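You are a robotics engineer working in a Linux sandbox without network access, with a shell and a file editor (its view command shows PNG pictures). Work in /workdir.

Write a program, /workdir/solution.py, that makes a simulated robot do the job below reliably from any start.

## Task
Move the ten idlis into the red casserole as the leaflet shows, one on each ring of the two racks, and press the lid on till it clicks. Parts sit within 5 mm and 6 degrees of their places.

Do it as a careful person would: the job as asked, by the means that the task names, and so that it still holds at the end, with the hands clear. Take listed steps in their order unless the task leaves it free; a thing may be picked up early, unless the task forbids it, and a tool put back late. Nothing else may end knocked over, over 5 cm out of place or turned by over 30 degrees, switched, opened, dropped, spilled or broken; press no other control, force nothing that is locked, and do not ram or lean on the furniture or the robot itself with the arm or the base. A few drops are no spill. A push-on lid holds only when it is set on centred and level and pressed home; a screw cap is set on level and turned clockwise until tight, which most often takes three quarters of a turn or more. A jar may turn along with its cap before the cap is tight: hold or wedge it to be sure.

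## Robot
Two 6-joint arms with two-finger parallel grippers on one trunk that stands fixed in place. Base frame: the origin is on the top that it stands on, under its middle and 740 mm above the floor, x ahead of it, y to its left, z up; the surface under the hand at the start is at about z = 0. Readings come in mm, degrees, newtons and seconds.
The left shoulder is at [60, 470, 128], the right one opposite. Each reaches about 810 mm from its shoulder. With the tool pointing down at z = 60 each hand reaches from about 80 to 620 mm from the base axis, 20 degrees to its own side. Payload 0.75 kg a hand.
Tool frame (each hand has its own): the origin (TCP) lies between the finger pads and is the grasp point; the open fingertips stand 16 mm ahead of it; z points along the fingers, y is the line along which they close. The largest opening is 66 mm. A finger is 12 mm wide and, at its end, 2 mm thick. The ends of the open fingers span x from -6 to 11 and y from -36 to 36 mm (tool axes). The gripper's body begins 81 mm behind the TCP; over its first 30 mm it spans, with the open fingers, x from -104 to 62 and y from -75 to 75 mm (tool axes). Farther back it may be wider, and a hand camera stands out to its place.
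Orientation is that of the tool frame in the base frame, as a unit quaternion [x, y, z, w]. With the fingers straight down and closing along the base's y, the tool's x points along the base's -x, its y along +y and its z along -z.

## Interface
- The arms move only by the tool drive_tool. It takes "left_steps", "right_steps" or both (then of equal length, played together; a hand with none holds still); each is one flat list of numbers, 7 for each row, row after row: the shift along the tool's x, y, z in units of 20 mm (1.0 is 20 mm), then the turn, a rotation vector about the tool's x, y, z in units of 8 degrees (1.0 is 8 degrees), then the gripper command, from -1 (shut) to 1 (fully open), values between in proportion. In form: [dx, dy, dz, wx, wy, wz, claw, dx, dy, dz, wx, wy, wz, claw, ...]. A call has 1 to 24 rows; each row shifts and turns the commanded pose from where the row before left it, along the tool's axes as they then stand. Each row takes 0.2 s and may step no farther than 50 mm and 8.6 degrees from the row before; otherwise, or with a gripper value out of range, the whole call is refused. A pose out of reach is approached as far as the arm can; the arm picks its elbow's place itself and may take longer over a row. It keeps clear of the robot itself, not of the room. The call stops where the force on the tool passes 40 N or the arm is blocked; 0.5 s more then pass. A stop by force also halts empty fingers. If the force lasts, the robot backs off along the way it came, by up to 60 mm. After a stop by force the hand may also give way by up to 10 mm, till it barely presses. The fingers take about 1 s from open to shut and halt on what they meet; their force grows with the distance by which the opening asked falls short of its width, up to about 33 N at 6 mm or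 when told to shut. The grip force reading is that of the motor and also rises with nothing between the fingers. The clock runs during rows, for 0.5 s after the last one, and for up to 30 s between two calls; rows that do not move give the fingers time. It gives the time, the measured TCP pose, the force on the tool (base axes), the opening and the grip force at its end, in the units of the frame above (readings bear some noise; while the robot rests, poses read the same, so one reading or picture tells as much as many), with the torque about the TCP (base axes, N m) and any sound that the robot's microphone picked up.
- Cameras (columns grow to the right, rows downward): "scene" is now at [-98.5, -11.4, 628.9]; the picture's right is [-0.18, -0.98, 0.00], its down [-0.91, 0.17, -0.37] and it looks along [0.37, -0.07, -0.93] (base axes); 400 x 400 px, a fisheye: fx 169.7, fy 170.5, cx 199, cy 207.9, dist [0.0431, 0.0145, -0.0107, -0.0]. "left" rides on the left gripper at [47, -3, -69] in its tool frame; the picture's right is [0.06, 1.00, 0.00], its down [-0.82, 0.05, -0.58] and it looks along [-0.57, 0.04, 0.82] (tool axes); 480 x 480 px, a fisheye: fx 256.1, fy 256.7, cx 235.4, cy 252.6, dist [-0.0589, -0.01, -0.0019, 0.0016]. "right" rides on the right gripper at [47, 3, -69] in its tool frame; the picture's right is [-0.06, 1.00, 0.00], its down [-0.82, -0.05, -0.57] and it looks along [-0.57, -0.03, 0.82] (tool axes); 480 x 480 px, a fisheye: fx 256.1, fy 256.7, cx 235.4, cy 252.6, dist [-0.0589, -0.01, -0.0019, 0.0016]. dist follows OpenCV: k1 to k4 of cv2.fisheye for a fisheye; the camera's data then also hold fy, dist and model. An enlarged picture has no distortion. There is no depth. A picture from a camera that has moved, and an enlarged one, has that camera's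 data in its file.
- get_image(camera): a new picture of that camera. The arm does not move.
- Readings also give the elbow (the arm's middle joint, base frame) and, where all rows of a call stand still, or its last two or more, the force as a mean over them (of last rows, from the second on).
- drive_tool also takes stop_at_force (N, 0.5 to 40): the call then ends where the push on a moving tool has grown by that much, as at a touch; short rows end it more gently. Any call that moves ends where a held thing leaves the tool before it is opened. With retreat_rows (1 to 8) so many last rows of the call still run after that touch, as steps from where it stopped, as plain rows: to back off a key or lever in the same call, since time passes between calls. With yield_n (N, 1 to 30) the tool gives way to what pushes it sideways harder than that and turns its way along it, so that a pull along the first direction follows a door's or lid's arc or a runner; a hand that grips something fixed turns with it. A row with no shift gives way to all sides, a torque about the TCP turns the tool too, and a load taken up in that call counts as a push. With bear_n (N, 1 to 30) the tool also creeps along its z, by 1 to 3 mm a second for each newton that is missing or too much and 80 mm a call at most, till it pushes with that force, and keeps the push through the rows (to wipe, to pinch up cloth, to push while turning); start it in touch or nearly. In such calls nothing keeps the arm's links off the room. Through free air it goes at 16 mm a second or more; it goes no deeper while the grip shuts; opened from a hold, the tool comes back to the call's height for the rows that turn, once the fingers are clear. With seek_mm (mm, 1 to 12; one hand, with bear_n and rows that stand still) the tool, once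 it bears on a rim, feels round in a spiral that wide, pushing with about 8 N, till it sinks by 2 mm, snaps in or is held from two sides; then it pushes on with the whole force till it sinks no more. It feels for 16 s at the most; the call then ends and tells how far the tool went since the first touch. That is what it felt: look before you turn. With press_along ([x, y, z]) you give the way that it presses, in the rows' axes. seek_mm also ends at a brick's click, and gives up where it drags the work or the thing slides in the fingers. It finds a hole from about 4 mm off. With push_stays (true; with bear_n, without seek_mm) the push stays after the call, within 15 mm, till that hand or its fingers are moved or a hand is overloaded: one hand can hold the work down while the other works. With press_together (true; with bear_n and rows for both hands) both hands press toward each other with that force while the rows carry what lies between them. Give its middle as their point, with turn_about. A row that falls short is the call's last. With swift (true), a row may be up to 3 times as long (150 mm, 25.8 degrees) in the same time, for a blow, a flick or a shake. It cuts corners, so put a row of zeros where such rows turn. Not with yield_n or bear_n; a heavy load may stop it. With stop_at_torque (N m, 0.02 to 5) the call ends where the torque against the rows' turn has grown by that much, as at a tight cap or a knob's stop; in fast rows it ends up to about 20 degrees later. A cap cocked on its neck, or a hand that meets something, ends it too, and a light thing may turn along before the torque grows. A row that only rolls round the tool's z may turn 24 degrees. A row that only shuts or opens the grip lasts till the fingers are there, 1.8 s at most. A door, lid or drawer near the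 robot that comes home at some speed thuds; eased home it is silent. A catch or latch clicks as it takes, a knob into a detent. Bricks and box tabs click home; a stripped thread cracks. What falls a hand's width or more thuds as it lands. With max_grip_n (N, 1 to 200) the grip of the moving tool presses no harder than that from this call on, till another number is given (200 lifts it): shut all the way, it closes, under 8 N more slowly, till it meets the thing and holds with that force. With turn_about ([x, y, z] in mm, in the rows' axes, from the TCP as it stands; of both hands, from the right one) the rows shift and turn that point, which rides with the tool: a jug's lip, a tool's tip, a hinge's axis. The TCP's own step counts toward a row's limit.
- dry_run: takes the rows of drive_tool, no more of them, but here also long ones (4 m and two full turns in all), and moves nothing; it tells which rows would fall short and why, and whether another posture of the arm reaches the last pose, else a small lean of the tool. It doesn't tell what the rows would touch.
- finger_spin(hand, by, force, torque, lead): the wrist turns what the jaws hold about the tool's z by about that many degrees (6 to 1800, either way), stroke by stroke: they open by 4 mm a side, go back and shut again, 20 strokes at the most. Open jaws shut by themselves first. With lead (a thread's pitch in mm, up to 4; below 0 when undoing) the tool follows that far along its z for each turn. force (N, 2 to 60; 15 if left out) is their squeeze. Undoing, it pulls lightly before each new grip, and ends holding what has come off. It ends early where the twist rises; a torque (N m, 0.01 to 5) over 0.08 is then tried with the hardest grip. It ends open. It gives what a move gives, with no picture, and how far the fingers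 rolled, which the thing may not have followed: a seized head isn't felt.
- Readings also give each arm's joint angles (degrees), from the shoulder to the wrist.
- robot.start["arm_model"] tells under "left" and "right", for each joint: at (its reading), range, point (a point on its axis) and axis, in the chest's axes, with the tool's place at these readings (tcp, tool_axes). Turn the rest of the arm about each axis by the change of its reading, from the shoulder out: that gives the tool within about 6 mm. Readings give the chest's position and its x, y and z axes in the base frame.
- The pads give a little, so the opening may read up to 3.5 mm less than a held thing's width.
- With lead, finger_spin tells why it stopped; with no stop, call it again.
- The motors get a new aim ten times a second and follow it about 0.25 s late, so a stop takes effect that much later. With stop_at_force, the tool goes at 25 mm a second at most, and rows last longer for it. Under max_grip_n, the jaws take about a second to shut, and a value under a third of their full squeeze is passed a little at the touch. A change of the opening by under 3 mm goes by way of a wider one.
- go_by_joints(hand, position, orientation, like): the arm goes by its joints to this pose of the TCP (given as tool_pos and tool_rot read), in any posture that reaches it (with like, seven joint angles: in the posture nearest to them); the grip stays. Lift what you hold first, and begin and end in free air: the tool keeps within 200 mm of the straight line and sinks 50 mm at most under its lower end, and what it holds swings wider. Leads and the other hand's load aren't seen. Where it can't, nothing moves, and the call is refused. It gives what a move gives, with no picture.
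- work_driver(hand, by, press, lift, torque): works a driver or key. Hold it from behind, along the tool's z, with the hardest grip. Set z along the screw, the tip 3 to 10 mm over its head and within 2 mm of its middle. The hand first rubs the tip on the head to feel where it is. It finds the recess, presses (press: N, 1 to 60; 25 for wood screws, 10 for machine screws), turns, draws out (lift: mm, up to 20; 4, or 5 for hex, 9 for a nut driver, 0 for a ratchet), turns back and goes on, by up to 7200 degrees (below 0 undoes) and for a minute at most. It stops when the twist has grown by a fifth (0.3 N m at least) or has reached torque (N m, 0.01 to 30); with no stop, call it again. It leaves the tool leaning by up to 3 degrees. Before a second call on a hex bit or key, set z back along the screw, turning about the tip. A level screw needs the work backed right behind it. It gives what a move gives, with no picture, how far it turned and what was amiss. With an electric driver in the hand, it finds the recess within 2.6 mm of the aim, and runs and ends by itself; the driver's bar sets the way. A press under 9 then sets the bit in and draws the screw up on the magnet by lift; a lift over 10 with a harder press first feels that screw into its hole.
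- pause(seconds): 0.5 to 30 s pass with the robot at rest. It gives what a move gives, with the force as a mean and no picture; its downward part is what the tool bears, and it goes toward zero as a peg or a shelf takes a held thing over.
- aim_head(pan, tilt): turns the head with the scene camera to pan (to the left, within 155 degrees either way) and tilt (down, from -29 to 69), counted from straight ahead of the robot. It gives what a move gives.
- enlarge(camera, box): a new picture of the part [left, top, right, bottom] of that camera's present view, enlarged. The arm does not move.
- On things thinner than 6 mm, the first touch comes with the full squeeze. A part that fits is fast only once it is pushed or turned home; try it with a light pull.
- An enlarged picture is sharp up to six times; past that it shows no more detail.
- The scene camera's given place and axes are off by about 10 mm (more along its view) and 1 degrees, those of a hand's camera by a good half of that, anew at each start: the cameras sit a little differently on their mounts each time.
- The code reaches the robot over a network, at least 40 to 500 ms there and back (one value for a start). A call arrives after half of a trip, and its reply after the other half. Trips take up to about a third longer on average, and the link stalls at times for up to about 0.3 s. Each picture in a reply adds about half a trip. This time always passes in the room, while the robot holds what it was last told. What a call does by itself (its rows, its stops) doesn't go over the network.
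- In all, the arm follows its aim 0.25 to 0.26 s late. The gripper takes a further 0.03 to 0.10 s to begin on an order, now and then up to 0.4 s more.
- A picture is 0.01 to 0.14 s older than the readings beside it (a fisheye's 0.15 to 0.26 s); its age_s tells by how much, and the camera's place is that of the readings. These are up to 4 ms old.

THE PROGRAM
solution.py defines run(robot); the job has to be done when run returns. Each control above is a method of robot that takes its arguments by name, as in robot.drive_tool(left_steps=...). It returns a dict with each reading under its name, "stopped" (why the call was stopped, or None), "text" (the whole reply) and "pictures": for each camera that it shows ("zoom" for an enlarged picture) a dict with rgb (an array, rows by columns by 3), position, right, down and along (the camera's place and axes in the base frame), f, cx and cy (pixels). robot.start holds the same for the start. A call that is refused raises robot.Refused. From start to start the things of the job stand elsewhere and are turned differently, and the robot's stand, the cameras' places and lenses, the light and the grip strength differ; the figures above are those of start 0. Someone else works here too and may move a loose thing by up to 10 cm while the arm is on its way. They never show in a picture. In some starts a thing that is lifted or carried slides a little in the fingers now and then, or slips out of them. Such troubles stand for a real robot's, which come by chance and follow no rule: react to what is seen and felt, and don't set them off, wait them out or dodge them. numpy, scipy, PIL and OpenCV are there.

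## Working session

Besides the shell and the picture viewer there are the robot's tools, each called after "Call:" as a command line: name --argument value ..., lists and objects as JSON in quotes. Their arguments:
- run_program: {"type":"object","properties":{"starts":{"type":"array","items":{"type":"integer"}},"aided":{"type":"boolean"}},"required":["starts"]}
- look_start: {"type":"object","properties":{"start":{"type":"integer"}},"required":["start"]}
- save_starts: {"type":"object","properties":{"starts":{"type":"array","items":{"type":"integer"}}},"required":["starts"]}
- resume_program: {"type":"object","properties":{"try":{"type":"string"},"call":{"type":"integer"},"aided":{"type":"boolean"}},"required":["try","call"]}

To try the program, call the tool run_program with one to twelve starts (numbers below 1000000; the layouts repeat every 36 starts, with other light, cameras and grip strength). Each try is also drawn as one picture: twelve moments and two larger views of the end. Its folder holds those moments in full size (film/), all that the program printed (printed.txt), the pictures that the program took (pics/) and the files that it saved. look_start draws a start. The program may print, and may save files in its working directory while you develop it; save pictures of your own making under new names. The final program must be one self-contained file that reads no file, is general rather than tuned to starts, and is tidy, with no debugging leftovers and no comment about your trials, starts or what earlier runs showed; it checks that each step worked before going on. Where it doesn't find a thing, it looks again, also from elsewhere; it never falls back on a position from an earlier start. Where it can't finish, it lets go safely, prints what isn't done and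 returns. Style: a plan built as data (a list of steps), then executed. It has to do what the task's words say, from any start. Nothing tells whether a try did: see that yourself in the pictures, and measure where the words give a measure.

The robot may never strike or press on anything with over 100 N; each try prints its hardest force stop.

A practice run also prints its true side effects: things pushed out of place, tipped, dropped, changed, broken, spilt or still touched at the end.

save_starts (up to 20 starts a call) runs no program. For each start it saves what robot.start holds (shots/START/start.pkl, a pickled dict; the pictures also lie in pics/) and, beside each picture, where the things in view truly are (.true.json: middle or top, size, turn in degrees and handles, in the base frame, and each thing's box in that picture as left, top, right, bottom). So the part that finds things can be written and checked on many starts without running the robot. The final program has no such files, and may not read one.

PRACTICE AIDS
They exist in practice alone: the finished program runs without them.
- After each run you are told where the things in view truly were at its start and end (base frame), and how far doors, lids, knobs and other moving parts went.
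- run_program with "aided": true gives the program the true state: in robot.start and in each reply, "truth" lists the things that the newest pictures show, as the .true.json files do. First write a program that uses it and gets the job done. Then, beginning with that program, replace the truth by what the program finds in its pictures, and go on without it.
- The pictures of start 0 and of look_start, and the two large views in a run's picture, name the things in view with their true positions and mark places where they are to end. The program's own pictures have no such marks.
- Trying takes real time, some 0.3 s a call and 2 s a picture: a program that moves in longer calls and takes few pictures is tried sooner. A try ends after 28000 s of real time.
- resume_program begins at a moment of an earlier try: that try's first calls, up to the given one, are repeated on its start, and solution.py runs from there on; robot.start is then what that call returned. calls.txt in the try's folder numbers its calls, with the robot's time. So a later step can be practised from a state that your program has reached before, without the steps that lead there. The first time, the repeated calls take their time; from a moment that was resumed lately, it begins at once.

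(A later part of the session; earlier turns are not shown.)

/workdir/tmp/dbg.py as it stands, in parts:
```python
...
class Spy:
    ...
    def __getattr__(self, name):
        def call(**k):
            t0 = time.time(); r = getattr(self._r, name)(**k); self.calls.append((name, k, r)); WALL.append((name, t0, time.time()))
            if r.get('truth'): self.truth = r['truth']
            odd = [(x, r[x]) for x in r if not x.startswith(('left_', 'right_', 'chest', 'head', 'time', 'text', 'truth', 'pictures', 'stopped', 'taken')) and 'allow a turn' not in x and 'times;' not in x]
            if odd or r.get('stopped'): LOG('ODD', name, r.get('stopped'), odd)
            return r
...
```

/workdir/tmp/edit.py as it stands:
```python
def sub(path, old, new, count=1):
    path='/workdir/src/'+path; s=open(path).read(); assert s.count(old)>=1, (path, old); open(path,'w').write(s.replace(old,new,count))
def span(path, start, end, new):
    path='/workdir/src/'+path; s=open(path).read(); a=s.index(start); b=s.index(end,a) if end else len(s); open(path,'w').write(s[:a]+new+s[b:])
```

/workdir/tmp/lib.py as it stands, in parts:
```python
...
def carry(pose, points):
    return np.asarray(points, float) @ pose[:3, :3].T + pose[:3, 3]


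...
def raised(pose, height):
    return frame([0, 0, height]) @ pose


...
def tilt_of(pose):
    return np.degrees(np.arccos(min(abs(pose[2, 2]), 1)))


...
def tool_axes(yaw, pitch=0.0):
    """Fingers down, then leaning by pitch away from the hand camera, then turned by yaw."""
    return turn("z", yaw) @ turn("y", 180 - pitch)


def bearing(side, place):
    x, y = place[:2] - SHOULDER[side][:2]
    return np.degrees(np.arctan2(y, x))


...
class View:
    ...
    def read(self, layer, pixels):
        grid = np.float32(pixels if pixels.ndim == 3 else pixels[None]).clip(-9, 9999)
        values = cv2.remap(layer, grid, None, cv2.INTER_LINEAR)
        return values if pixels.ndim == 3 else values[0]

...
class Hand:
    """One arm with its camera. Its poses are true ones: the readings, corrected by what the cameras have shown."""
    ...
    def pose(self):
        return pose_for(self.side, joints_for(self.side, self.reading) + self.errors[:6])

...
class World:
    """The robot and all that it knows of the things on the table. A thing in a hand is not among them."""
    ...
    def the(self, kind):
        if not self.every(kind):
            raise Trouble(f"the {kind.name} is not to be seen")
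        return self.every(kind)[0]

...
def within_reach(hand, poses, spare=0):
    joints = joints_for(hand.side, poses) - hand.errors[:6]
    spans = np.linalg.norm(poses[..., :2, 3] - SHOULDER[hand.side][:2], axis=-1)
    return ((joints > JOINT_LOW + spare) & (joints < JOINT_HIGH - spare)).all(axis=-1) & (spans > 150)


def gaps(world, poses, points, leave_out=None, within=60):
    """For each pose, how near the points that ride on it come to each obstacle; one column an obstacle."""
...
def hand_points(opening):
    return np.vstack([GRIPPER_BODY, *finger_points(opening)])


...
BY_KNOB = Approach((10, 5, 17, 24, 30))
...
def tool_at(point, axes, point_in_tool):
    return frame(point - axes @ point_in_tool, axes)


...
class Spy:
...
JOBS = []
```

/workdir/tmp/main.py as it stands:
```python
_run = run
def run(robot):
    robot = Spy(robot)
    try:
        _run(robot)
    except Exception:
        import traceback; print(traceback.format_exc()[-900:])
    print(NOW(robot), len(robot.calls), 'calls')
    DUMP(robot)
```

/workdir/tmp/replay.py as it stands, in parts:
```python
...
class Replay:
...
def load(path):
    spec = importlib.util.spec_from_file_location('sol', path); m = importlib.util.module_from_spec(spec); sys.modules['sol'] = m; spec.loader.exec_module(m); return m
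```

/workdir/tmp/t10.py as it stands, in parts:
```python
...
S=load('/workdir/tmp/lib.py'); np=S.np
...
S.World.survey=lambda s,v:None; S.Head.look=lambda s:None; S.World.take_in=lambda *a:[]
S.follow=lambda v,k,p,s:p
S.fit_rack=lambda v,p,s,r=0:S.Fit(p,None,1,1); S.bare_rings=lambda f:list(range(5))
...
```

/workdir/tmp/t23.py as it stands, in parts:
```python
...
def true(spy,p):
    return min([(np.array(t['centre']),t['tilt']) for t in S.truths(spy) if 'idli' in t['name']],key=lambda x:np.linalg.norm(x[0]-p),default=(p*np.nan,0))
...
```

```bash
cd /workdir/tmp && sed -i "s#path='/workdir/src/'+path;#path='/workdir/src/'+path.removesuffix('.py')+'.py';#" edit.py && python e1.py && cd .. && sed -i "s/and 'times;' not in x\]/and 'times;' not in x and 'stops so far' not in x]/" tmp/dbg.py && ./build.sh tmp/main.py && grep -n "stops so far" runs/020_start49/log.txt | head -2; cd tmp && cat replay.py | head -40; python - <<'E'
import re
s=open('t10.py').read()
s=s.replace("S.follow=lambda v,k,p,s:p","S.follow=lambda v,k,p,s:p; S.slid=lambda v,k,p,h:p; S.World.follow_rack=lambda *a:list(range(5)); S.Hand.back_off=lambda s,h:setattr(s,'reading',S.raised(s.reading,h))")
open('t10.py','w').write(s)
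E
ls ../shots | tr '\n' ' '; time python t10.py 13 0
```

```text
297:371 ODD drive_tool stopped in row 2 (right hand): the force on the tool passed its limit at 45 N (the readings are from after the stop); the commanded pose is now the measured one [('stops so far', '1, the hardest at 45 N')]
299:372 ODD pause None [('stops so far', '1, the hardest at 45 N')]
import sys, pickle, importlib.util, os
class Refused(Exception): pass
class End(BaseException): pass
class Replay:
    Refused = Refused
    def __init__(self, run):
        self.start, self.todo = pickle.load(open(f'/workdir/runs/{run}/calls.pkl', 'rb')); self.i = 0
    def __getattr__(self, name):
        def call(**k):
            if self.i >= len(self.todo): raise End()
            n, _, r = self.todo[self.i]; self.i += 1
            if n != name: raise End(f'diverged at {self.i}: {name} for {n}')
            return r
        return call
def load(path):
    spec = importlib.util.spec_from_file_location('sol', path); m = importlib.util.module_from_spec(spec); sys.modules['sol'] = m; spec.loader.exec_module(m); return m
0 1 10 11 12 13 14 15 16 17 18 19 2 20 21 22 23 24 25 26 27 28 29 3 30 31 32 33 34 35 4 5 6 7 8 9 13 10 True r10 r15 l15 r15 l15 r15 l15 r15 l32 r15 r10 l15 r15 l15 r15 l24 r15 l39 r15 l15 r15 r10 0 41s []
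0 10 True est r10 r15 r20 l15 r15 l15 r15 r15 r10 l24 r15 l15 r15 l32 r15 l15 r15 l15 r15 r10 0 40s []
real	1m22.554s
user	1m17.692s
sys	0m3.401s
```

```bash
cd /workdir/tmp && (python t10.py $(seq 1 12) 14 15 16 17 18 > t10a.txt 2>&1 &) ; python t10.py $(seq 19 35) > t10b.txt 2>&1; sleep 5; cat t10a.txt t10b.txt
```

```text
Still running in the background as job /tmp/bash_jobs.1000/c37a33c65f46 (pid 5815).
```

```bash
cd /workdir/tmp && sleep 30; cat t10a.txt t10b.txt | cut -c1-230
```

```text
1 10 True est r10 r15 r10 l15 r15 l15 r15 l15 r15 r10 l15 r15 l15 r15 l15 r15 l45 r15 l15 r15 r10 0 36s []
2 10 True est r10 r20 r15 l15 r15 l15 r15 l15 r15 r10 l15 r15 l15 r15 l15 r15 l24 r15 l24 r15 r10 0 32s []
3 10 True est r10 r15 r10 l15 r15 r15 l15 r15 r10 r10 l15 r15 l15 r15 l24 r15 l15 r15 r10 0 39s []
4 10 True r10 l15 r15 l15 r15 l15 r15 l15 r15 l15 r15 r10 l15 r15 l15 r15 l15 r15 l24 r15 l55 r15 r10 0 50s []
5 10 True est r10 r15 r10 l15 r15 l15 r15 l15 r15 r10 l15 r15 l15 r15 l15 r15 l39 r15 l32 r15 r10 0 42s []
6 10 True est r10 r20 l15 r15 l15 r15 r15 r15 r10 l15 r15 r15 l15 r15 l45 r15 l39 r15 r10 0 40s []
7 10 True est r10 r15 l39 r15 r15 l15 r15 l15 r15 r10 l15 r15 l15 r15 l15 r15 l32 r15 l24 r15 r10 0 38s []
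8 10 True est r10 r15 r10 l15 r15 l15 r15 l15 r15 r10 l15 r15 l15 r15 l15 r15 l45 r15 l32 r15 r10 0 35s []
9 10 True est r10 r10 r10 l15 r15 l24 r15 r15 r10 l15 r15 l15 r15 l24 r15 l15 r15 l15 r15 r10 0 32s []
10 10 True est r10 r15 r15 l15 r15 l15 r15 l15 r15 r10 l15 r15 l15 r15 l15 r15 l39 r15 l15 r15 r10 0 38s []
11 10 True est r10 r15 l15 r15 l15 r15 l15 r15 l39 r15 r10 l15 r15 r20 l15 r15 l24 r15 l15 r15 r10 0 39s []
12 10 True est r10 r15 r15 r15 l15 r15 l15 r15 r10 l15 r15 l15 r15 l15 r15 l15 r15 l55 r15 r10 0 33s []
14 10 True est r10 r15 r15 r15 l15 r15 l15 r15 r10 l24 r15 l15 r15 l39 r15 l15 r15 l32 r15 r10 0 39s []
15 10 True est r10 r15 r15 r15 l15 r15 l15 r15 r10 l15 r15 l15 r15 l32 r15 l15 r15 l24 r15 r10 0 39s []
16 10 True est r10 r15 r15 r10 l15 r15 l15 r15 r10 r20 l15 r15 l15 r15 l39 r15 l32 r15 r10 0 37s []
17 10 True est r10 r15 r15 r10 l15 r15 l15 r15 r10 l15 r15 l15 r15 l15 r15 l45 r15 l24 r15 r10 0 37s []
18 10 True est r10 r15 r15 l15 r15 l15 r15 l15 r15 r10 l15 r15 l15 r15 l45 r15 l15 r15 l32 r15 r10 0 39s []
19 10 True est r10 l15 r15 l15 r15 l15 r15 l15 r15 l15 r15 r10 l15 r15 l15 r15 l32 r15 l15 r15 l15 r15 r10 0 43s []
20 10 True est r10 r15 l24 r15 r10 l15 r15 l15 r15 r10 r15 l15 r15 l15 r15 l15 r15 l45 r15 r10 0 39s []
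21 10 True est r10 r15 l15 r15 l15 r15 l15 r15 l6 r15 r10 l15 r15 l15 r15 l15 r15 l15 r15 l24 r15 r10 0 46s []
22 10 True r10 r20 r15 r20 l15 r15 l15 r15 r10 l15 r15 l15 r15 l15 r15 l32 r15 l39 r15 r10 0 39s []
23 10 True est r10 l39 r15 r15 l15 r15 l15 r15 l6 r15 r10 l15 r15 l15 r15 l15 r15 l15 r15 l24 r15 r10 0 40s []
24 10 True est r10 r15 r15 l15 r15 l15 r15 l15 r15 r10 l15 r15 l39 r15 l15 r15 l32 r15 l24 r15 r10 0 41s []
25 10 True est r10 r15 r15 r15 l15 r15 l15 r15 r10 l15 r15 l15 r15 l15 r15 l15 r15 l32 r15 r10 0 38s []
26 10 True est r10 r15 l15 r15 l15 r15 l15 r15 l15 r15 r10 l15 r15 l15 r15 l15 r15 l45 r15 l15 r15 r10 0 43s []
27 10 True r10 r15 r15 l15 r15 l15 r15 l15 r15 r10 l15 r15 l45 r15 l15 r15 l15 r15 r5 r15 r10 0 39s []
28 10 True est r10 r15 l15 r15 l15 r15 l15 r15 l15 r15 r10 l15 r15 l15 r15 l15 r15 l39 r15 l15 r15 r10 0 39s []
29 10 True est r10 r15 r15 l15 r15 l15 r15 l15 r15 r10 l15 r15 l15 r15 l32 r15 l15 r15 l39 r15 r10 0 38s []
30 10 True est r5 r20 r15 r15 l15 r15 l15 r15 r10 l15 r15 l15 r15 l24 r15 l15 r15 l39 r15 r10 0 37s []
31 10 True est r10 r15 l15 r15 l15 r15 l15 r15 l24 r15 r10 l15 r15 l6 r15 l32 r15 l15 r15 l39 r15 r10 0 37s []
32 10 True r10 r15 r15 r10 l15 r15 l15 r15 r10 l15 r15 l15 r15 l39 r15 l15 r15 l15 r15 r10 0 36s []
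33 10 True est r10 r15 l15 r15 l15 r15 l15 r15 l15 r15 r10 l24 r15 l15 r15 l15 r15 l45 r15 l39 r15 r10 0 43s []
34 10 True est r10 r15 r15 l15 r15 l15 r15 l15 r15 r10 l15 r15 l15 r15 l45 r15 l15 r15 l39 r15 r10 0 39s []
35 10 True est r10 r15 r15 l15 r15 l15 r15 l15 r15 r10 l15 r15 l15 r15 l15 r15 l45 r15 l15 r15 r10 0 38s []
```

Call:
run_program --starts '[49,51,52,53,54,55,57,58,60,61,62,64]' --aided true

```text
start 49: the program ran to its end; ended at 1227 s after 555 calls; force stops 0; side effects: none; picture: runs/022_start49/film.png
truly, at the start (base frame, mm): red casserole middle [350.0, -50.0, 45.0], turned -90.0 degrees; small rack middle [172.0, -291.0, 16.0], turned 2.0 degrees; small idli middle [376.0, 205.0, 17.0], turned -90.0 degrees; small idli middle [454.0, 166.0, 12.0], turned -103.0 degrees; small idli middle [182.0, 367.0, 12.0], turned 163.0 degrees; small idli middle [97.0, 298.0, 12.0], turned 17.0 degrees; small idli middle [135.0, 61.0, 12.0], turned -99.0 degrees; large rack middle [634.0, -413.0, 16.0], turned 84.0 degrees; small idli middle [493.0, 526.0, 12.0], turned -11.0 degrees; small idli middle [607.0, 223.0, 12.0], turned -3.0 degrees; small idli middle [456.0, 370.0, 17.0], turned 19.0 degrees; small idli middle [456.0, 299.0, 17.0], turned 86.0 degrees; small idli middle [712.0, 244.0, 12.0], turned -10.0 degrees; red lid middle [323.0, -578.0, 27.0], turned -89.0 degrees; muslin-lined steamer plate middle [315.0, 205.0, 17.0], turned -90.0 degrees; leaflet middle [616.0, -61.0, 133.0], turned -94.0 degrees
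truly, at the end (base frame, mm): red casserole middle [350.0, -50.0, 45.0], turned -90.0 degrees; large rack middle [349.0, -51.0, 62.0], turned 125.0 degrees; small idli middle [414.0, -51.0, 63.0], turned 116.0 degrees; small idli middle [298.0, -87.0, 63.0], turned 2.0 degrees; small idli middle [299.0, -13.0, 63.0], turned -76.0 degrees; red lid middle [350.0, -50.0, 109.0], turned -10.0 degrees; muslin-lined steamer plate middle [505.0, 335.0, 17.0], turned -90.0 degrees; muslin-lined steamer plate middle [315.0, 205.0, 17.0], turned -90.0 degrees
While trying to lay idli 4 of 5 on the small rack: the idli is not where it was
t=1227 555 calls

start 51: the program ran to its end; ended at 1034 s after 581 calls; force stops 0; side effects: none; picture: runs/022_start51/film.png
truly, at the start (base frame, mm): red casserole middle [366.0, -139.0, 45.0], turned 3.0 degrees; small rack middle [329.0, -391.0, 16.0], turned -91.0 degrees; small idli middle [376.0, 105.0, 17.0], turned -90.0 degrees; small idli middle [126.0, 135.0, 12.0], turned -61.0 degrees; small idli middle [266.0, 141.0, 17.0], turned 44.0 degrees; small idli middle [143.0, -35.0, 12.0], turned -168.0 degrees; small idli middle [334.0, 47.0, 17.0], turned 178.0 degrees; large rack middle [605.0, -525.0, 16.0], turned 53.0 degrees; small idli middle [661.0, 146.0, 12.0], turned 25.0 degrees; small idli middle [489.0, 67.0, 12.0], turned -87.0 degrees; small idli middle [546.0, 384.0, 12.0], turned 127.0 degrees; small idli middle [343.0, 298.0, 12.0], turned 163.0 degrees; small idli middle [664.0, 267.0, 12.0], turned -13.0 degrees; red lid middle [260.0, -679.0, 27.0], turned -19.0 degrees; muslin-lined steamer plate middle [315.0, 105.0, 17.0], turned -90.0 degrees; muslin-lined steamer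 plate middle [505.0, 235.0, 17.0], turned -90.0 degrees
truly, at the end (base frame, mm): red casserole middle [366.0, -139.0, 45.0], turned 3.0 degrees; large rack middle [367.0, -138.0, 62.0], turned 125.0 degrees; small idli middle [317.0, -100.0, 63.0], turned -153.0 degrees; small idli middle [316.0, -175.0, 63.0], turned -161.0 degrees; small idli middle [432.0, -140.0, 63.0], turned -60.0 degrees; red lid middle [366.0, -139.0, 109.0], turned 75.0 degrees; muslin-lined steamer plate middle [505.0, 235.0, 17.0], turned -90.0 degrees; muslin-lined steamer plate middle [315.0, 104.0, 17.0], turned -90.0 degrees
t=1034 581 calls

start 52: the program ran to its end; ended at 781 s after 433 calls; force stops 0; side effects: none; picture: runs/022_start52/film.png
truly, at the start (base frame, mm): red casserole middle [336.0, -153.0, 45.0], turned -91.0 degrees; small rack middle [337.0, -418.0, 16.0], turned -93.0 degrees; small idli middle [376.0, 105.0, 17.0], turned -90.0 degrees; small idli middle [295.0, 256.0, 12.0], turned 153.0 degrees; small idli middle [92.0, 74.0, 12.0], turned 47.0 degrees; small idli middle [136.0, -14.0, 12.0], turned -70.0 degrees; small idli middle [334.0, 47.0, 17.0], turned 178.0 degrees; large rack middle [571.0, -546.0, 16.0], turned 90.0 degrees; small idli middle [666.0, 145.0, 12.0], turned -132.0 degrees; small idli middle [514.0, -41.0, 12.0], turned -77.0 degrees; small idli middle [382.0, 393.0, 12.0], turned -121.0 degrees; small idli middle [456.0, 199.0, 17.0], turned 86.0 degrees; small idli middle [677.0, 245.0, 12.0], turned -62.0 degrees; red lid middle [276.0, -683.0, 27.0], turned -81.0 degrees; muslin-lined steamer plate middle [315.0, 105.0, 17.0], turned -90.0 degrees; muslin-lined steamer plate middle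 [505.0, 235.0, 17.0], turned -90.0 degrees
truly, at the end (base frame, mm): red casserole middle [336.0, -153.0, 45.0], turned -91.0 degrees; large rack middle [337.0, -154.0, 62.0], turned 126.0 degrees; small idli middle [285.0, -192.0, 63.0], turned 59.0 degrees; small idli middle [288.0, -117.0, 63.0], turned -16.0 degrees; small idli middle [357.0, -215.0, 63.0], turned -28.0 degrees; red lid middle [336.0, -153.0, 110.0], turned 16.0 degrees; muslin-lined steamer plate middle [505.0, 235.0, 17.0], turned -90.0 degrees; muslin-lined steamer plate middle [315.0, 105.0, 17.0], turned -90.0 degrees
t=781 433 calls

start 53: the program ran to its end; ended at 290 s after 150 calls; force stops 0; side effects: none; picture: runs/022_start53/film.png
truly, at the start (base frame, mm): red casserole middle [350.0, -50.0, 45.0], turned -90.0 degrees; small rack middle [139.0, -299.0, 16.0], turned -172.0 degrees; small idli middle [186.0, 57.0, 12.0], turned 91.0 degrees; small idli middle [289.0, 395.0, 12.0], turned 83.0 degrees; small idli middle [195.0, 317.0, 12.0], turned -18.0 degrees; small idli middle [144.0, -131.0, 12.0], turned 76.0 degrees; small idli middle [86.0, 106.0, 12.0], turned 4.0 degrees; large rack middle [426.0, -307.0, 16.0], turned -93.0 degrees; small idli middle [394.0, 491.0, 12.0], turned 2.0 degrees; small idli middle [693.0, 445.0, 12.0], turned -91.0 degrees; small idli middle [715.0, 241.0, 12.0], turned 21.0 degrees; small idli middle [468.0, 156.0, 12.0], turned 21.0 degrees; small idli middle [524.0, 277.0, 17.0], turned 153.0 degrees; red lid middle [433.0, -606.0, 27.0], turned 149.0 degrees; muslin-lined steamer plate middle [315.0, 205.0, 17.0], turned -90.0 degrees; muslin-lined steamer plate middle [505.0, 335.0, 17.0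], turned -90.0 degrees
truly, at the end (base frame, mm): red casserole middle [350.0, -50.0, 45.0], turned -90.0 degrees; small rack middle [139.0, -299.0, 16.0], turned -172.0 degrees; small idli middle [186.0, 57.0, 12.0], turned 91.0 degrees; small idli middle [289.0, 395.0, 12.0], turned 83.0 degrees; small idli middle [195.0, 317.0, 12.0], turned -18.0 degrees; small idli middle [144.0, -131.0, 12.0], turned 76.0 degrees; small idli middle [86.0, 106.0, 12.0], turned 4.0 degrees; large rack middle [426.0, -307.0, 16.0], turned -93.0 degrees; small idli middle [394.0, 491.0, 12.0], turned 2.0 degrees; small idli middle [693.0, 445.0, 12.0], turned -91.0 degrees; small idli middle [715.0, 241.0, 12.0], turned 21.0 degrees; small idli middle [468.0, 156.0, 12.0], turned 21.0 degrees; small idli middle [524.0, 277.0, 17.0], turned 153.0 degrees; red lid middle [433.0, -606.0, 27.0], turned 149.0 degrees; muslin-lined steamer plate middle [505.0, 335.0, 17.0], turned -90.0 degrees; muslin-lined steamer plate middle [315.0, 205.0, 17.0], turned -90.0 degrees
While trying to set the small rack on the casserole's floor: the right hand has no room to take the small rack
While trying to set the small rack on the casserole's floor: the right hand has no room to take the small rack
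While trying to set the small rack on the casserole's floor: the right hand has no room to take the small rack
While trying to set the small rack on the casserole's floor: the right hand has no room to take the small rack
While trying to set the small rack on the casserole's floor: the right hand has no room to take the small rack
While trying to set the small rack on the casserole's floor: the right hand has no room to take the small rack
While trying to set the small rack on the casserole's floor: the right hand has no room to take the small rack
While trying to set the small rack on the casserole's floor: the right hand has no room to take the small rack
While trying to set the small rack on the casserole's floor: the right hand has no room to take the small rack
While trying to set the small rack on the casserole's floor: the right hand has no room to take the small rack
Not done: set the small rack on the casserole's floor
Not done: lay idli 1 of 5 on the small rack
Not done: lay idli 2 of 5 on the small rack
Not done: lay idli 3 of 5 on the small rack
Not done: lay idli 4 of 5 on the small rack
Not done: lay idli 5 of 5 on the small rack
Not done: set the large rack on the casserole's ledge
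Not done: lay idli 1 of 5 on the large rack
Not done: lay idli 2 of 5 on the large rack
Not done: lay idli 3 of 5 on the large rack
Not done: lay idli 4 of 5 on the large rack
Not done: lay idli 5 of 5 on the large rack
Not done: set the lid on
Not done: press the lid till it clicks
t=290 150 calls

start 54: the program ran to its end; ended at 1148 s after 550 calls; force stops 0; side effects: none; picture: runs/022_start54/film.png
truly, at the start (base frame, mm): red casserole middle [362.0, -159.0, 45.0], turned -93.0 degrees; small rack middle [289.0, -427.0, 16.0], turned -89.0 degrees; small idli middle [376.0, 105.0, 17.0], turned -90.0 degrees; small idli middle [456.0, 38.0, 12.0], turned 4.0 degrees; small idli middle [128.0, -85.0, 12.0], turned 156.0 degrees; small idli middle [109.0, 139.0, 12.0], turned -94.0 degrees; small idli middle [220.0, 251.0, 12.0], turned -10.0 degrees; large rack middle [596.0, -517.0, 16.0], turned -90.0 degrees; small idli middle [681.0, 124.0, 12.0], turned -75.0 degrees; small idli middle [545.0, 374.0, 12.0], turned -76.0 degrees; small idli middle [456.0, 270.0, 17.0], turned 19.0 degrees; small idli middle [279.0, 354.0, 12.0], turned -47.0 degrees; small idli middle [691.0, 235.0, 12.0], turned -147.0 degrees; red lid middle [232.0, -684.0, 27.0], turned 87.0 degrees; muslin-lined steamer plate middle [315.0, 105.0, 17.0], turned -90.0 degrees; leaflet middle [646.0, -142.0, 133.0], turned -92.0 degrees
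truly, at the end (base frame, mm): red casserole middle [362.0, -159.0, 45.0], turned -93.0 degrees; large rack middle [362.0, -161.0, 62.0], turned -18.0 degrees; small idli middle [311.0, -200.0, 63.0], turned -21.0 degrees; small idli middle [310.0, -123.0, 63.0], turned -119.0 degrees; small idli middle [382.0, -221.0, 63.0], turned 104.0 degrees; red lid middle [362.0, -159.0, 109.0], turned -177.0 degrees; muslin-lined steamer plate middle [505.0, 235.0, 17.0], turned -90.0 degrees; muslin-lined steamer plate middle [315.0, 105.0, 17.0], turned -90.0 degrees
While trying to lay idli 3 of 5 on the large rack: the idli is not to be seen at its place on the rack
t=1148 550 calls

start 55: the program ran to its end; ended at 1095 s after 581 calls; force stops 0; side effects: none; picture: runs/022_start55/film.png
truly, at the start (base frame, mm): red casserole middle [346.0, -59.0, 45.0], turned -91.0 degrees; small rack middle [83.0, -252.0, 16.0], turned -168.0 degrees; small idli middle [501.0, 190.0, 12.0], turned -10.0 degrees; small idli middle [334.0, 262.0, 17.0], turned -23.0 degrees; small idli middle [154.0, 291.0, 12.0], turned -5.0 degrees; small idli middle [152.0, 164.0, 12.0], turned 175.0 degrees; small idli middle [334.0, 147.0, 17.0], turned 178.0 degrees; large rack middle [592.0, -421.0, 16.0], turned -92.0 degrees; small idli middle [517.0, 111.0, 12.0], turned -101.0 degrees; small idli middle [671.0, 235.0, 12.0], turned 20.0 degrees; small idli middle [545.0, 449.0, 14.0], turned 0.0 degrees; small idli middle [273.0, 352.0, 12.0], turned 124.0 degrees; small idli middle [631.0, 384.0, 12.0], turned 110.0 degrees; red lid middle [272.0, -577.0, 27.0], turned -97.0 degrees; muslin-lined steamer plate middle [315.0, 205.0, 17.0], turned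 -90.0 degrees; leaflet middle [669.0, -30.0, 133.0], turned -90.0 degrees
truly, at the end (base frame, mm): red casserole middle [346.0, -59.0, 45.0], turned -91.0 degrees; small idli middle [294.0, -98.0, 63.0], turned 3.0 degrees; large rack middle [345.0, -60.0, 62.0], turned -19.0 degrees; small idli middle [294.0, -23.0, 63.0], turned 46.0 degrees; small idli middle [409.0, -61.0, 63.0], turned -124.0 degrees; red lid middle [346.0, -59.0, 109.0], turned -14.0 degrees; muslin-lined steamer plate middle [505.0, 335.0, 17.0], turned -90.0 degrees; muslin-lined steamer plate middle [315.0, 205.0, 17.0], turned -90.0 degrees
While trying to lay idli 4 of 5 on the small rack: the right arm was held up (stopped in row 7 (right hand): the held thing left the tool; the commanded pose is now the measured one)
While trying to lay idli 5 of 5 on the small rack: the idli is not where it was
While trying to lay idli 5 of 5 on the small rack: the idli is not where it was
t=1095 581 calls

start 57: the program ran to its end; ended at 1040 s after 584 calls; force stops 0; side effects: none; picture: runs/022_start57/film.png
truly, at the start (base frame, mm): red casserole middle [346.0, -101.0, 45.0], turned -93.0 degrees; small rack middle [339.0, -371.0, 16.0], turned -88.0 degrees; small idli middle [376.0, 155.0, 17.0], turned -90.0 degrees; small idli middle [334.0, 212.0, 17.0], turned -23.0 degrees; small idli middle [140.0, 306.0, 12.0], turned -21.0 degrees; small idli middle [145.0, 81.0, 12.0], turned -10.0 degrees; small idli middle [424.0, 81.0, 12.0], turned 92.0 degrees; large rack middle [603.0, -424.0, 16.0], turned 5.0 degrees; small idli middle [506.0, 84.0, 12.0], turned 141.0 degrees; small idli middle [335.0, 308.0, 12.0], turned 101.0 degrees; small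 idli middle [479.0, 402.0, 14.0], turned -101.0 degrees; small idli middle [456.0, 249.0, 17.0], turned 86.0 degrees; small idli middle [682.0, 329.0, 12.0], turned -44.0 degrees; red lid middle [275.0, -642.0, 27.0], turned 90.0 degrees; muslin-lined steamer plate middle [315.0, 155.0, 17.0], turned -90.0 degrees; muslin-lined steamer plate middle [505.0, 285.0, 17.0], turned -90.0 degrees
truly, at the end (base frame, mm): red casserole middle [346.0, -101.0, 45.0], turned -93.0 degrees; large rack middle [345.0, -103.0, 62.0], turned 54.0 degrees; small idli middle [294.0, -66.0, 63.0], turned 75.0 degrees; small idli middle [293.0, -141.0, 63.0], turned 138.0 degrees; small idli middle [407.0, -104.0, 63.0], turned 112.0 degrees; red lid middle [346.0, -101.0, 109.0], turned -174.0 degrees; muslin-lined steamer plate middle [505.0, 285.0, 17.0], turned -90.0 degrees; muslin-lined steamer plate middle [315.0, 155.0, 17.0], turned -90.0 degrees
While trying to lay idli 4 of 5 on the small rack: the left arm was held up (stopped in row 3 (left hand): the held thing left the tool; the commanded pose is now the measured one)
While trying to lay idli 2 of 5 on the large rack: the left arm was held up (stopped in row 7 (left hand): the held thing left the tool; the commanded pose is now the measured one)
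t=1040 584 calls

start 58: the program ran to its end; ended at 847 s after 487 calls; force stops 0; side effects: none; picture: runs/022_start58/film.png
truly, at the start (base frame, mm): red casserole middle [366.0, -145.0, 45.0], turned -91.0 degrees; small rack middle [281.0, -395.0, 16.0], turned 84.0 degrees; small idli middle [376.0, 105.0, 17.0], turned -90.0 degrees; small idli middle [334.0, 162.0, 17.0], turned -23.0 degrees; small idli middle [164.0, 158.0, 12.0], turned -83.0 degrees; small idli middle [266.0, 69.0, 17.0], turned 111.0 degrees; small idli middle [108.0, -2.0, 12.0], turned -129.0 degrees; large rack middle [620.0, -581.0, 16.0], turned -102.0 degrees; small idli middle [224.0, 314.0, 12.0], turned -153.0 degrees; small idli middle [714.0, 298.0, 12.0], turned -79.0 degrees; small idli middle [529.0, 81.0, 12.0], turned -74.0 degrees; small idli middle [627.0, 129.0, 12.0], turned 155.0 degrees; small idli middle [387.0, 328.0, 12.0], turned 136.0 degrees; red lid middle [306.0, -683.0, 27.0], turned 3.0 degrees; muslin-lined steamer plate middle [315.0, 105.0, 17.0], turned -90.0 degrees; muslin-lined steamer plate middle [505.0, 235.0, 17.0], turned -90.0 degrees
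truly, at the end (base frame, mm): red casserole middle [366.0, -145.0, 45.0], turned -91.0 degrees; large rack middle [365.0, -146.0, 62.0], turned -18.0 degrees; small idli middle [313.0, -109.0, 63.0], turned 136.0 degrees; small idli middle [429.0, -149.0, 63.0], turned 35.0 degrees; small idli middle [314.0, -184.0, 63.0], turned -49.0 degrees; red lid middle [366.0, -145.0, 109.0], turned 87.0 degrees; muslin-lined steamer plate middle [505.0, 235.0, 17.0], turned -90.0 degrees; muslin-lined steamer plate middle [315.0, 105.0, 17.0], turned -90.0 degrees
While trying to lay idli 3 of 5 on the large rack: the idli is not where it was
t=847 487 calls

start 60: the program ran to its end; ended at 914 s after 511 calls; force stops 0; side effects: none; picture: runs/022_start60/film.png
truly, at the start (base frame, mm): red casserole middle [350.0, -150.0, 45.0], turned -90.0 degrees; small rack middle [268.0, -391.0, 16.0], turned -179.0 degrees; small idli middle [376.0, 105.0, 17.0], turned -90.0 degrees; small idli middle [326.0, 293.0, 12.0], turned 33.0 degrees; small idli middle [194.0, 220.0, 12.0], turned -171.0 degrees; small idli middle [148.0, 54.0, 12.0], turned 176.0 degrees; small idli middle [129.0, -64.0, 12.0], turned 99.0 degrees; large rack middle [632.0, -522.0, 16.0], turned 76.0 degrees; small idli middle [666.0, 222.0, 12.0], turned 130.0 degrees; small idli middle [469.0, 55.0, 12.0], turned 7.0 degrees; small idli middle [685.0, 340.0, 12.0], turned 4.0 degrees; small idli middle [488.0, 404.0, 12.0], turned 0.0 degrees; small idli middle [652.0, 136.0, 12.0], turned 108.0 degrees; red lid middle [296.0, -671.0, 27.0], turned -77.0 degrees; muslin-lined steamer plate middle [315.0, 105.0, 17.0], turned -90.0 degrees; muslin-lined steamer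 plate middle [505.0, 235.0, 17.0], turned -90.0 degrees
truly, at the end (base frame, mm): red casserole middle [350.0, -150.0, 45.0], turned -90.0 degrees; small idli middle [299.0, -113.0, 63.0], turned -45.0 degrees; large rack middle [349.0, -150.0, 62.0], turned 126.0 degrees; small idli middle [413.0, -149.0, 63.0], turned -53.0 degrees; small idli middle [299.0, -187.0, 63.0], turned 170.0 degrees; red lid middle [350.0, -150.0, 109.0], turned 13.0 degrees; muslin-lined steamer plate middle [505.0, 235.0, 17.0], turned -90.0 degrees; muslin-lined steamer plate middle [315.0, 105.0, 17.0], turned -90.0 degrees
t=914 511 calls

start 61: the program ran to its end; ended at 917 s after 487 calls; force stops 0; side effects: none; picture: runs/022_start61/film.png
truly, at the start (base frame, mm): red casserole middle [372.0, -140.0, 45.0], turned -85.0 degrees; small rack middle [260.0, -440.0, 16.0], turned 100.0 degrees; small idli middle [116.0, 76.0, 12.0], turned -116.0 degrees; small idli middle [483.0, 85.0, 12.0], turned 33.0 degrees; small idli middle [157.0, 223.0, 12.0], turned 98.0 degrees; small idli middle [266.0, 69.0, 17.0], turned 111.0 degrees; small idli middle [147.0, -228.0, 12.0], turned 163.0 degrees; large rack middle [557.0, -541.0, 16.0], turned 168.0 degrees; small idli middle [653.0, 189.0, 12.0], turned 28.0 degrees; small idli middle [462.0, 401.0, 12.0], turned -173.0 degrees; small idli middle [456.0, 270.0, 17.0], turned 19.0 degrees; small idli middle [256.0, 290.0, 12.0], turned 117.0 degrees; small idli middle [524.0, 177.0, 17.0], turned 153.0 degrees; red lid middle [236.0, -712.0, 27.0], turned -87.0 degrees; muslin-lined steamer plate middle [315.0, 105.0, 17.0], turned -90.0 degrees; muslin-lined steamer plate middle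 [505.0, 235.0, 17.0], turned -90.0 degrees
truly, at the end (base frame, mm): red casserole middle [372.0, -140.0, 45.0], turned -85.0 degrees; small idli middle [318.0, -107.0, 63.0], turned -33.0 degrees; large rack middle [371.0, -142.0, 62.0], turned -160.0 degrees; small idli middle [436.0, -139.0, 63.0], turned -178.0 degrees; small idli middle [320.0, -182.0, 63.0], turned -177.0 degrees; red lid middle [372.0, -140.0, 110.0], turned 12.0 degrees; muslin-lined steamer plate middle [505.0, 235.0, 17.0], turned -90.0 degrees; muslin-lined steamer plate middle [315.0, 105.0, 17.0], turned -90.0 degrees
While trying to lay idli 1 of 5 on the small rack: the idli is not where it was
t=917 487 calls

start 62: the program ran to its end; ended at 1071 s after 585 calls; force stops 0; side effects: none; picture: runs/022_start62/film.png
truly, at the start (base frame, mm): red casserole middle [350.0, -150.0, 45.0], turned -90.0 degrees; small rack middle [264.0, -420.0, 16.0], turned 173.0 degrees; small idli middle [375.0, 105.0, 17.0], turned -90.0 degrees; small idli middle [172.0, 205.0, 12.0], turned -148.0 degrees; small idli middle [471.0, 50.0, 12.0], turned -108.0 degrees; small idli middle [133.0, 27.0, 12.0], turned 153.0 degrees; small idli middle [335.0, 223.0, 14.0], turned -25.0 degrees; large rack middle [636.0, -455.0, 16.0], turned 175.0 degrees; small idli middle [674.0, 167.0, 12.0], turned 15.0 degrees; small idli middle [422.0, 424.0, 12.0], turned 79.0 degrees; small idli middle [456.0, 271.0, 17.0], turned 19.0 degrees; small idli middle [456.0, 199.0, 17.0], turned 86.0 degrees; small idli middle [660.0, 328.0, 12.0], turned -44.0 degrees; red lid middle [268.0, -717.0, 27.0], turned 74.0 degrees; muslin-lined steamer plate middle [315.0,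 105.0, 17.0], turned -90.0 degrees; muslin-lined steamer plate middle [505.0, 235.0, 17.0], turned -90.0 degrees
truly, at the end (base frame, mm): red casserole middle [350.0, -150.0, 45.0], turned -90.0 degrees; large rack middle [349.0, -151.0, 62.0], turned -162.0 degrees; small idli middle [298.0, -188.0, 63.0], turned 148.0 degrees; small idli middle [298.0, -114.0, 63.0], turned 31.0 degrees; small idli middle [371.0, -212.0, 63.0], turned 112.0 degrees; red lid middle [350.0, -150.0, 109.0], turned 170.0 degrees; muslin-lined steamer plate middle [505.0, 235.0, 17.0], turned -90.0 degrees; muslin-lined steamer plate middle [315.0, 105.0, 17.0], turned -90.0 degrees
While trying to lay idli 2 of 5 on the small rack: the idli is not where it was
While trying to lay idli 4 of 5 on the small rack: the left arm was held up (stopped in row 1 (left hand): the held thing left the tool; the commanded pose is now the measured one)
While trying to lay idli 2 of 5 on the large rack: the right arm was held up (stopped in row 8 (right hand): the held thing left the tool; the commanded pose is now the measured one)
t=1071 585 calls

start 64: the program ran to its end; ended at 1060 s after 610 calls; force stops 0; side effects: none; picture: runs/022_start64/film.png
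truly, at the start (base frame, mm): red casserole middle [363.0, -43.0, 45.0], turned -85.0 degrees; small rack middle [336.0, -304.0, 16.0], turned -94.0 degrees; small idli middle [280.0, 355.0, 12.0], turned -175.0 degrees; small idli middle [334.0, 262.0, 17.0], turned -23.0 degrees; small idli middle [96.0, 178.0, 12.0], turned 171.0 degrees; small idli middle [117.0, -14.0, 12.0], turned -36.0 degrees; small idli middle [334.0, 147.0, 17.0], turned 178.0 degrees; large rack middle [602.0, -468.0, 16.0], turned -21.0 degrees; small idli middle [646.0, 386.0, 12.0], turned 10.0 degrees; small idli middle [513.0, 153.0, 12.0], turned 86.0 degrees; small idli middle [405.0, 495.0, 12.0], turned 113.0 degrees; small idli middle [456.0, 299.0, 17.0], turned 86.0 degrees; small idli middle [694.0, 238.0, 12.0], turned 13.0 degrees; red lid middle [258.0, -550.0, 27.0], turned -90.0 degrees; muslin-lined steamer plate middle [505.0, 335.0, 17.0], turned -90.0 degrees; muslin-lined steamer plate middle [315.0, 205.0, 17.0], turned -90.0 degrees
truly, at the end (base frame, mm): red casserole middle [355.0, -55.0, 45.0], turned -85.0 degrees; small idli middle [300.0, -87.0, 63.0], turned 152.0 degrees; large rack middle [355.0, -53.0, 62.0], turned 50.0 degrees; small idli middle [415.0, -57.0, 63.0], turned 153.0 degrees; small idli middle [305.0, -12.0, 63.0], turned -23.0 degrees; red lid middle [355.0, -55.0, 109.0], turned -19.0 degrees; muslin-lined steamer plate middle [505.0, 335.0, 17.0], turned -90.0 degrees; muslin-lined steamer plate middle [315.0, 205.0, 17.0], turned -90.0 degrees
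While trying to lay idli 5 of 5 on the small rack: the left arm was held up (stopped in row 2 (left hand): the held thing left the tool; the commanded pose is now the measured one)
While trying to lay idli 1 of 5 on the large rack: the idli is not where it was
While trying to lay idli 2 of 5 on the large rack: the right arm was held up (stopped in row 8 (right hand): the held thing left the tool; the commanded pose is now the measured one)
t=1060 610 calls
```

```bash
cd /workdir && cp tmp/lib.py tmp/lib022.py && python tmp/ev.py 022; head -30 runs/022_start53/log.txt | cut -c1-200; grep -h "small rack" shots/17/pics/000_scene.true.json | head -2; python - <<'E'
import json
for n in (17,):
    for t in json.load(open(f'/workdir/shots/{n}/pics/000_scene.true.json'))['things']: print(t['name'],t['centre'])
E
```

```text
022_start49 [1.2 2.2 2.3 3.  3.1] 0.0 [0.3 0.6 0.7 1.  2.3] 1.4 lid [ 0.  0. 64.] snap troubles 1
022_start51 [0.9 1.  1.5 1.6 1.8] 2.2 [0.3 0.6 1.1 1.6 2.2] 1.4 lid [ 0.  0. 64.] snap troubles 0
022_start52 [0.6 1.4 2.2 2.5 3.1] 2.0 [1.2 1.4 1.8 2.  2.2] 1.4 lid [ 0.  0. 65.] snap troubles 0
022_start53 [] -1.0 [] -1.0 lid [  83. -556.  -18.] NO SNAP troubles 10
022_start54 [0.  1.  1.2 2.1 2.2] 0.0 [0.  0.5 1.2 1.4 2. ] 2.0 lid [ 0.  0. 64.] snap troubles 1
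022_start55 [0.6 0.9 1.6 2.  2.3] 2.2 [1.  1.  1.1 1.5 2. ] 1.4 lid [ 0.  0. 64.] snap troubles 3
022_start57 [0.  0.5 1.2 1.4 1.4] 2.2 [0.  1.2 1.2 1.4 1.4] 2.2 lid [ 0.  0. 64.] snap troubles 2
022_start58 [1.  1.  1.9 2.  2.2] 1.4 [1.  1.  1.9 2.  3.2] 1.4 lid [ 0.  0. 64.] snap troubles 1
022_start60 [0.5 0.5 1.  1.  1.4] 1.0 [0.5 0.5 1.  1.  1.4] 1.0 lid [ 0.  0. 64.] snap troubles 0
022_start61 [0.5 0.7 0.9 1.1 1.6] 2.0 [0.8 1.  1.4 1.8 2.2] 2.2 lid [ 0.  0. 65.] snap troubles 1
022_start62 [0.7 1.  1.5 1.9 2.5] 1.4 [0.  0.  0.5 2.  2.8] 1.4 lid [ 0.  0. 64.] snap troubles 3
022_start64 [1.3 1.6 1.6 2.  3.3] 1.4 [0.8 1.5 1.7 1.8 2.9] 2.0 lid [ 0.  0. 64.] snap troubles 3
  0 start
  0 STEP find the things and calibrate the arms 
  8 survey {'casserole': 1, 'lid': 1, 'small rack': 1, 'large rack': 1, 'steamer plate': 2, 'idli': 10} 10 0
 12    glance 0.35 3.71
 27    glance 0.31 2.46
 38 survey {'casserole': 1, 'lid': 1, 'small rack': 1, 'large rack': 1, 'steamer plate': 2, 'idli': 9} 9 0
 38 calib left 13 9 0.31 1.27 [-1.2  0.3 -0.6 -0.5 -3.8 -1.1 -1.1 -0.1 -0.1]
 38 calib right 13 11 0.22 0.46 [ 0.   0.1  0.4 -4.   1.6 -1.7  0.4  0.3 -0.1]
 38 survey {'casserole': 1, 'lid': 1, 'large rack': 1, 'steamer plate': 2, 'idli': 10} 10 0
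 38 STEP set the small rack on the casserole's floor t=58
 42 survey {'casserole': 1, 'lid': 1, 'large rack': 1, 'steamer plate': 2, 'idli': 10} 10 0
 47 survey {'casserole': 1, 'lid': 1, 'small rack': 1, 'large rack': 1, 'steamer plate': 2, 'idli': 10} 6 4
 50    saw casserole 0.82 0.95 [351.5 -58.7  -0.2] off [ 1.5 -8.9 -0. ]
 50 TROUBLE the right hand has no room to take the small rack
 56 survey {'casserole': 1, 'lid': 1, 'small rack': 1, 'large rack': 1, 'steamer plate': 2, 'idli': 10} 9 1
 58    saw casserole 0.82 0.97 [351.1 -59.1   0.2] off [ 1.1 -9.3  0.1]
 58 STEP set the small rack on the casserole's floor t=124
 60    saw casserole 0.83 0.95 [351.2 -59.4   0.5] off [ 1.3 -9.6  0.1]
 60 TROUBLE the right hand has no room to take the small rack
 66 survey {'casserole': 1, 'lid': 1, 'small rack': 1, 'large rack': 1, 'steamer plate': 2, 'idli': 10} 9 1
 68    saw casserole 0.82 0.97 [351.3 -59.2   0.5] off [ 1.3 -9.2  0.1]
 68 STEP set the small rack on the casserole's floor t=142
 70    saw casserole 0.82 0.97 [351.4 -59.1   0.2] off [ 1.4 -9.3  0. ]
 70 TROUBLE the right hand has no room to take the small rack
 76 survey {'casserole': 1, 'lid': 1, 'small rack': 1, 'large rack': 1, 'steamer plate': 2, 'idli': 10} 9 1
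 78    saw casserole 0.82 1.00 [351.6 -59.    0.5] off [ 1.6 -9.1  0.1]
 78 STEP set the small rack on the casserole's floor t=160
 80    saw casserole 0.82 0.97 [351.5 -59.5   0.5] off [ 1.5 -9.7  0.1]
 80 TROUBLE the right hand has no room to take the small rack
 86 survey {'casserole': 1, 'lid': 1, 'small rack': 1, 'large rack': 1, 'steamer plate': 2, 'idli': 10} 9 1
{"time_s": 0.0, "things": [{"name": "red casserole", "centre": [350.0, -50.0, 45.0], "size": [244.0, 244.0, 90.0], "yaw": -90.0, "tilt": 0, "foot_top_z": [0.0, 90.0], "box": [170, 188, 229, 243]}, {"name": "small rack", "centre": [139.0, -299.0, 16.0], "size": [202.0, 201.0, 31.0], "yaw": -172.0, "tilt": 0, "foot_top_z": [0.0, 31.0], "box": [240, 234, 287, 283]}, {"name": "small idli", "centre": [186.0, 57.0, 12.0], "size": [53.0, 53.0, 24.0], "yaw": 91.0, "tilt": 0, "foot_top_z": [0.0, 24.0], "box": [170, 249, 184, 263]}, {"name": "small idli", "centre": [289.0, 395.0, 12.0], "size": [53.0, 53.0, 24.0], "yaw": 83.0, "tilt": 0, "foot_top_z": [0.0, 24.0], "box": [99, 232, 109, 244]}, {"name": "small idli", "centre": [195.0, 317.0, 12.0], "size": [53.0, 53.0, 24.0], "yaw": -18.0, "tilt": 0, "foot_top_z": [0.0, 24.0], "box": [110, 250, 123, 264]}, {"name": "small idli", "centre": [144.0, -131.0, 12.0], "size": [53.0, 53.0, 24.0], "yaw": 76.0, "tilt": 0, "foot_top_z": [0.0, 24.0], "box": [219, 254, 233, 268]}, {"name": "small idli", "centre": [86.0, 106.0, 12.0], "size": [53.0, 53.0, 24.0], "yaw": 4.0, "tilt": 0, "foot_top_z": [0.0, 24.0], "box": [158, 274, 173, 289]}, {"name": "large rack", "centre": [426.0, -307.0, 16.0], "size": [220.0, 219.0, 31.0], "yaw": -93.0, "tilt": 0, "foot_top_z": [0.0, 31.0], "box": [227, 186, 270, 223]}, {"name": "small idli", "centre": [394.0, 491.0, 12.0], "size": [53.0, 53.0,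 24.0], "yaw": 2.0, "tilt": 0, "foot_top_z": [0.0, 24.0], "box": [88, 216, 97, 225]}, {"name": "small idli", "centre": [693.0, 445.0, 12.0], "size": [53.0, 53.0, 24.0], "yaw": -91.0, "tilt": 0, "foot_top_z": [0.0, 24.0], "box": [108, 175, 116, 182]}, {"name": "small idli", "centre": [715.0, 241.0, 12.0], "size": [53.0, 53.0, 24.0], "yaw": 21.0, "tilt": 0, "foot_top_z": [0.0, 24.0], "box": [140, 168, 149, 176]}, {"name": "small idli", "centre": [468.0, 156.0, 12.0], "size": [53.0, 53.0, 24.0], "yaw": 21.0, "tilt": 0, "foot_top_z": [0.0, 24.0], "box": [150, 199, 161, 208]}, {"name": "small idli", "centre": [524.0, 277.0, 17.0], "size": [53.0, 53.0, 24.0], "yaw": 153.0, "tilt": 0, "foot_top_z": [5.0, 29.0], "box": [129, 191, 139, 200]}, {"name": "red lid", "centre": [433.0, -606.0, 27.0], "size": [244.0, 244.0, 54.0], "yaw": 149.0, "tilt": 0, "foot_top_z": [0.0, 54.0], "box": [277, 180, 317, 215]}, {"name": "muslin-lined steamer plate", "centre": [315.0, 205.0, 17.0], "size": [194.0, 194.0, 34.0], "yaw": -90.0, "tilt": 0, "foot_top_z": [0.0, 34.0], "box": [122, 213, 165, 253]}, {"name": "muslin-lined steamer plate", "centre": [505.0, 335.0, 17.0], "size": [194.0, 194.0, 34.0], "yaw": -90.0, "tilt": 0, "foot_top_z": [0.0, 34.0], "box": [107, 187, 141, 217]}]}
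red casserole [350.0, -50.0, 45.0]
small rack [139.0, -299.0, 16.0]
small idli [186.0, 57.0, 12.0]
small idli [289.0, 395.0, 12.0]
small idli [195.0, 317.0, 12.0]
small idli [144.0, -131.0, 12.0]
small idli [86.0, 106.0, 12.0]
large rack [426.0, -307.0, 16.0]
small idli [394.0, 491.0, 12.0]
small idli [693.0, 445.0, 12.0]
small idli [715.0, 241.0, 12.0]
small idli [468.0, 156.0, 12.0]
small idli [524.0, 277.0, 17.0]
red lid [433.0, -606.0, 27.0]
muslin-lined steamer plate [315.0, 205.0, 17.0]
muslin-lined steamer plate [505.0, 335.0, 17.0]
```

```bash
cd /workdir/tmp && cat > t20.py <<'E'
from replay import *
os.makedirs('rp',exist_ok=True); os.chdir('rp')
S=load('/workdir/tmp/lib022.py'); np=S.np
r=Replay('022_start53'); r.todo=r.todo[:60]
try: S._run(S.Spy(r))
except End: pass
job=S.JOBS[0]; w=job.world
for t in w.things: print(t.name,t.pose[:3,3],S.tilt_of(t.pose))
print(job.right.errors, w.low, w.high)
t=w.the(S.SMALL_RACK); hand=job.right
yaw,pitch=np.meshgrid(S.YAWS,S.BY_KNOB.pitches)
axes=S.tool_axes(S.bearing('right',t.pose[:3,3])+yaw,pitch)
poses=S.tool_at(S.carry(t.pose,t.kind.grasp_point),axes,S.PAD).reshape(-1,4,4)
st=np.array([S.raised(poses,h) for h in (0,20,40,60)])
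ok=S.within_reach(hand,st,S.JOINT_SPARE).all(0); print(ok.reshape(yaw.shape).astype(int))
g=S.gaps(w,st.reshape(-1,4,4),S.hand_points(66),t).reshape(4,len(poses),-1).min(0)
print(g.min(1).reshape(yaw.shape).round()); print(g.argmin(1).reshape(yaw.shape))
E
python t20.py
```

```text
Traceback (most recent call last):
  File "/workdir/tmp/t20.py", line 5, in <module>
    try: S._run(S.Spy(r))
         ^^^^^^
AttributeError: module 'sol' has no attribute '_run'. Did you mean: 'run'?
```

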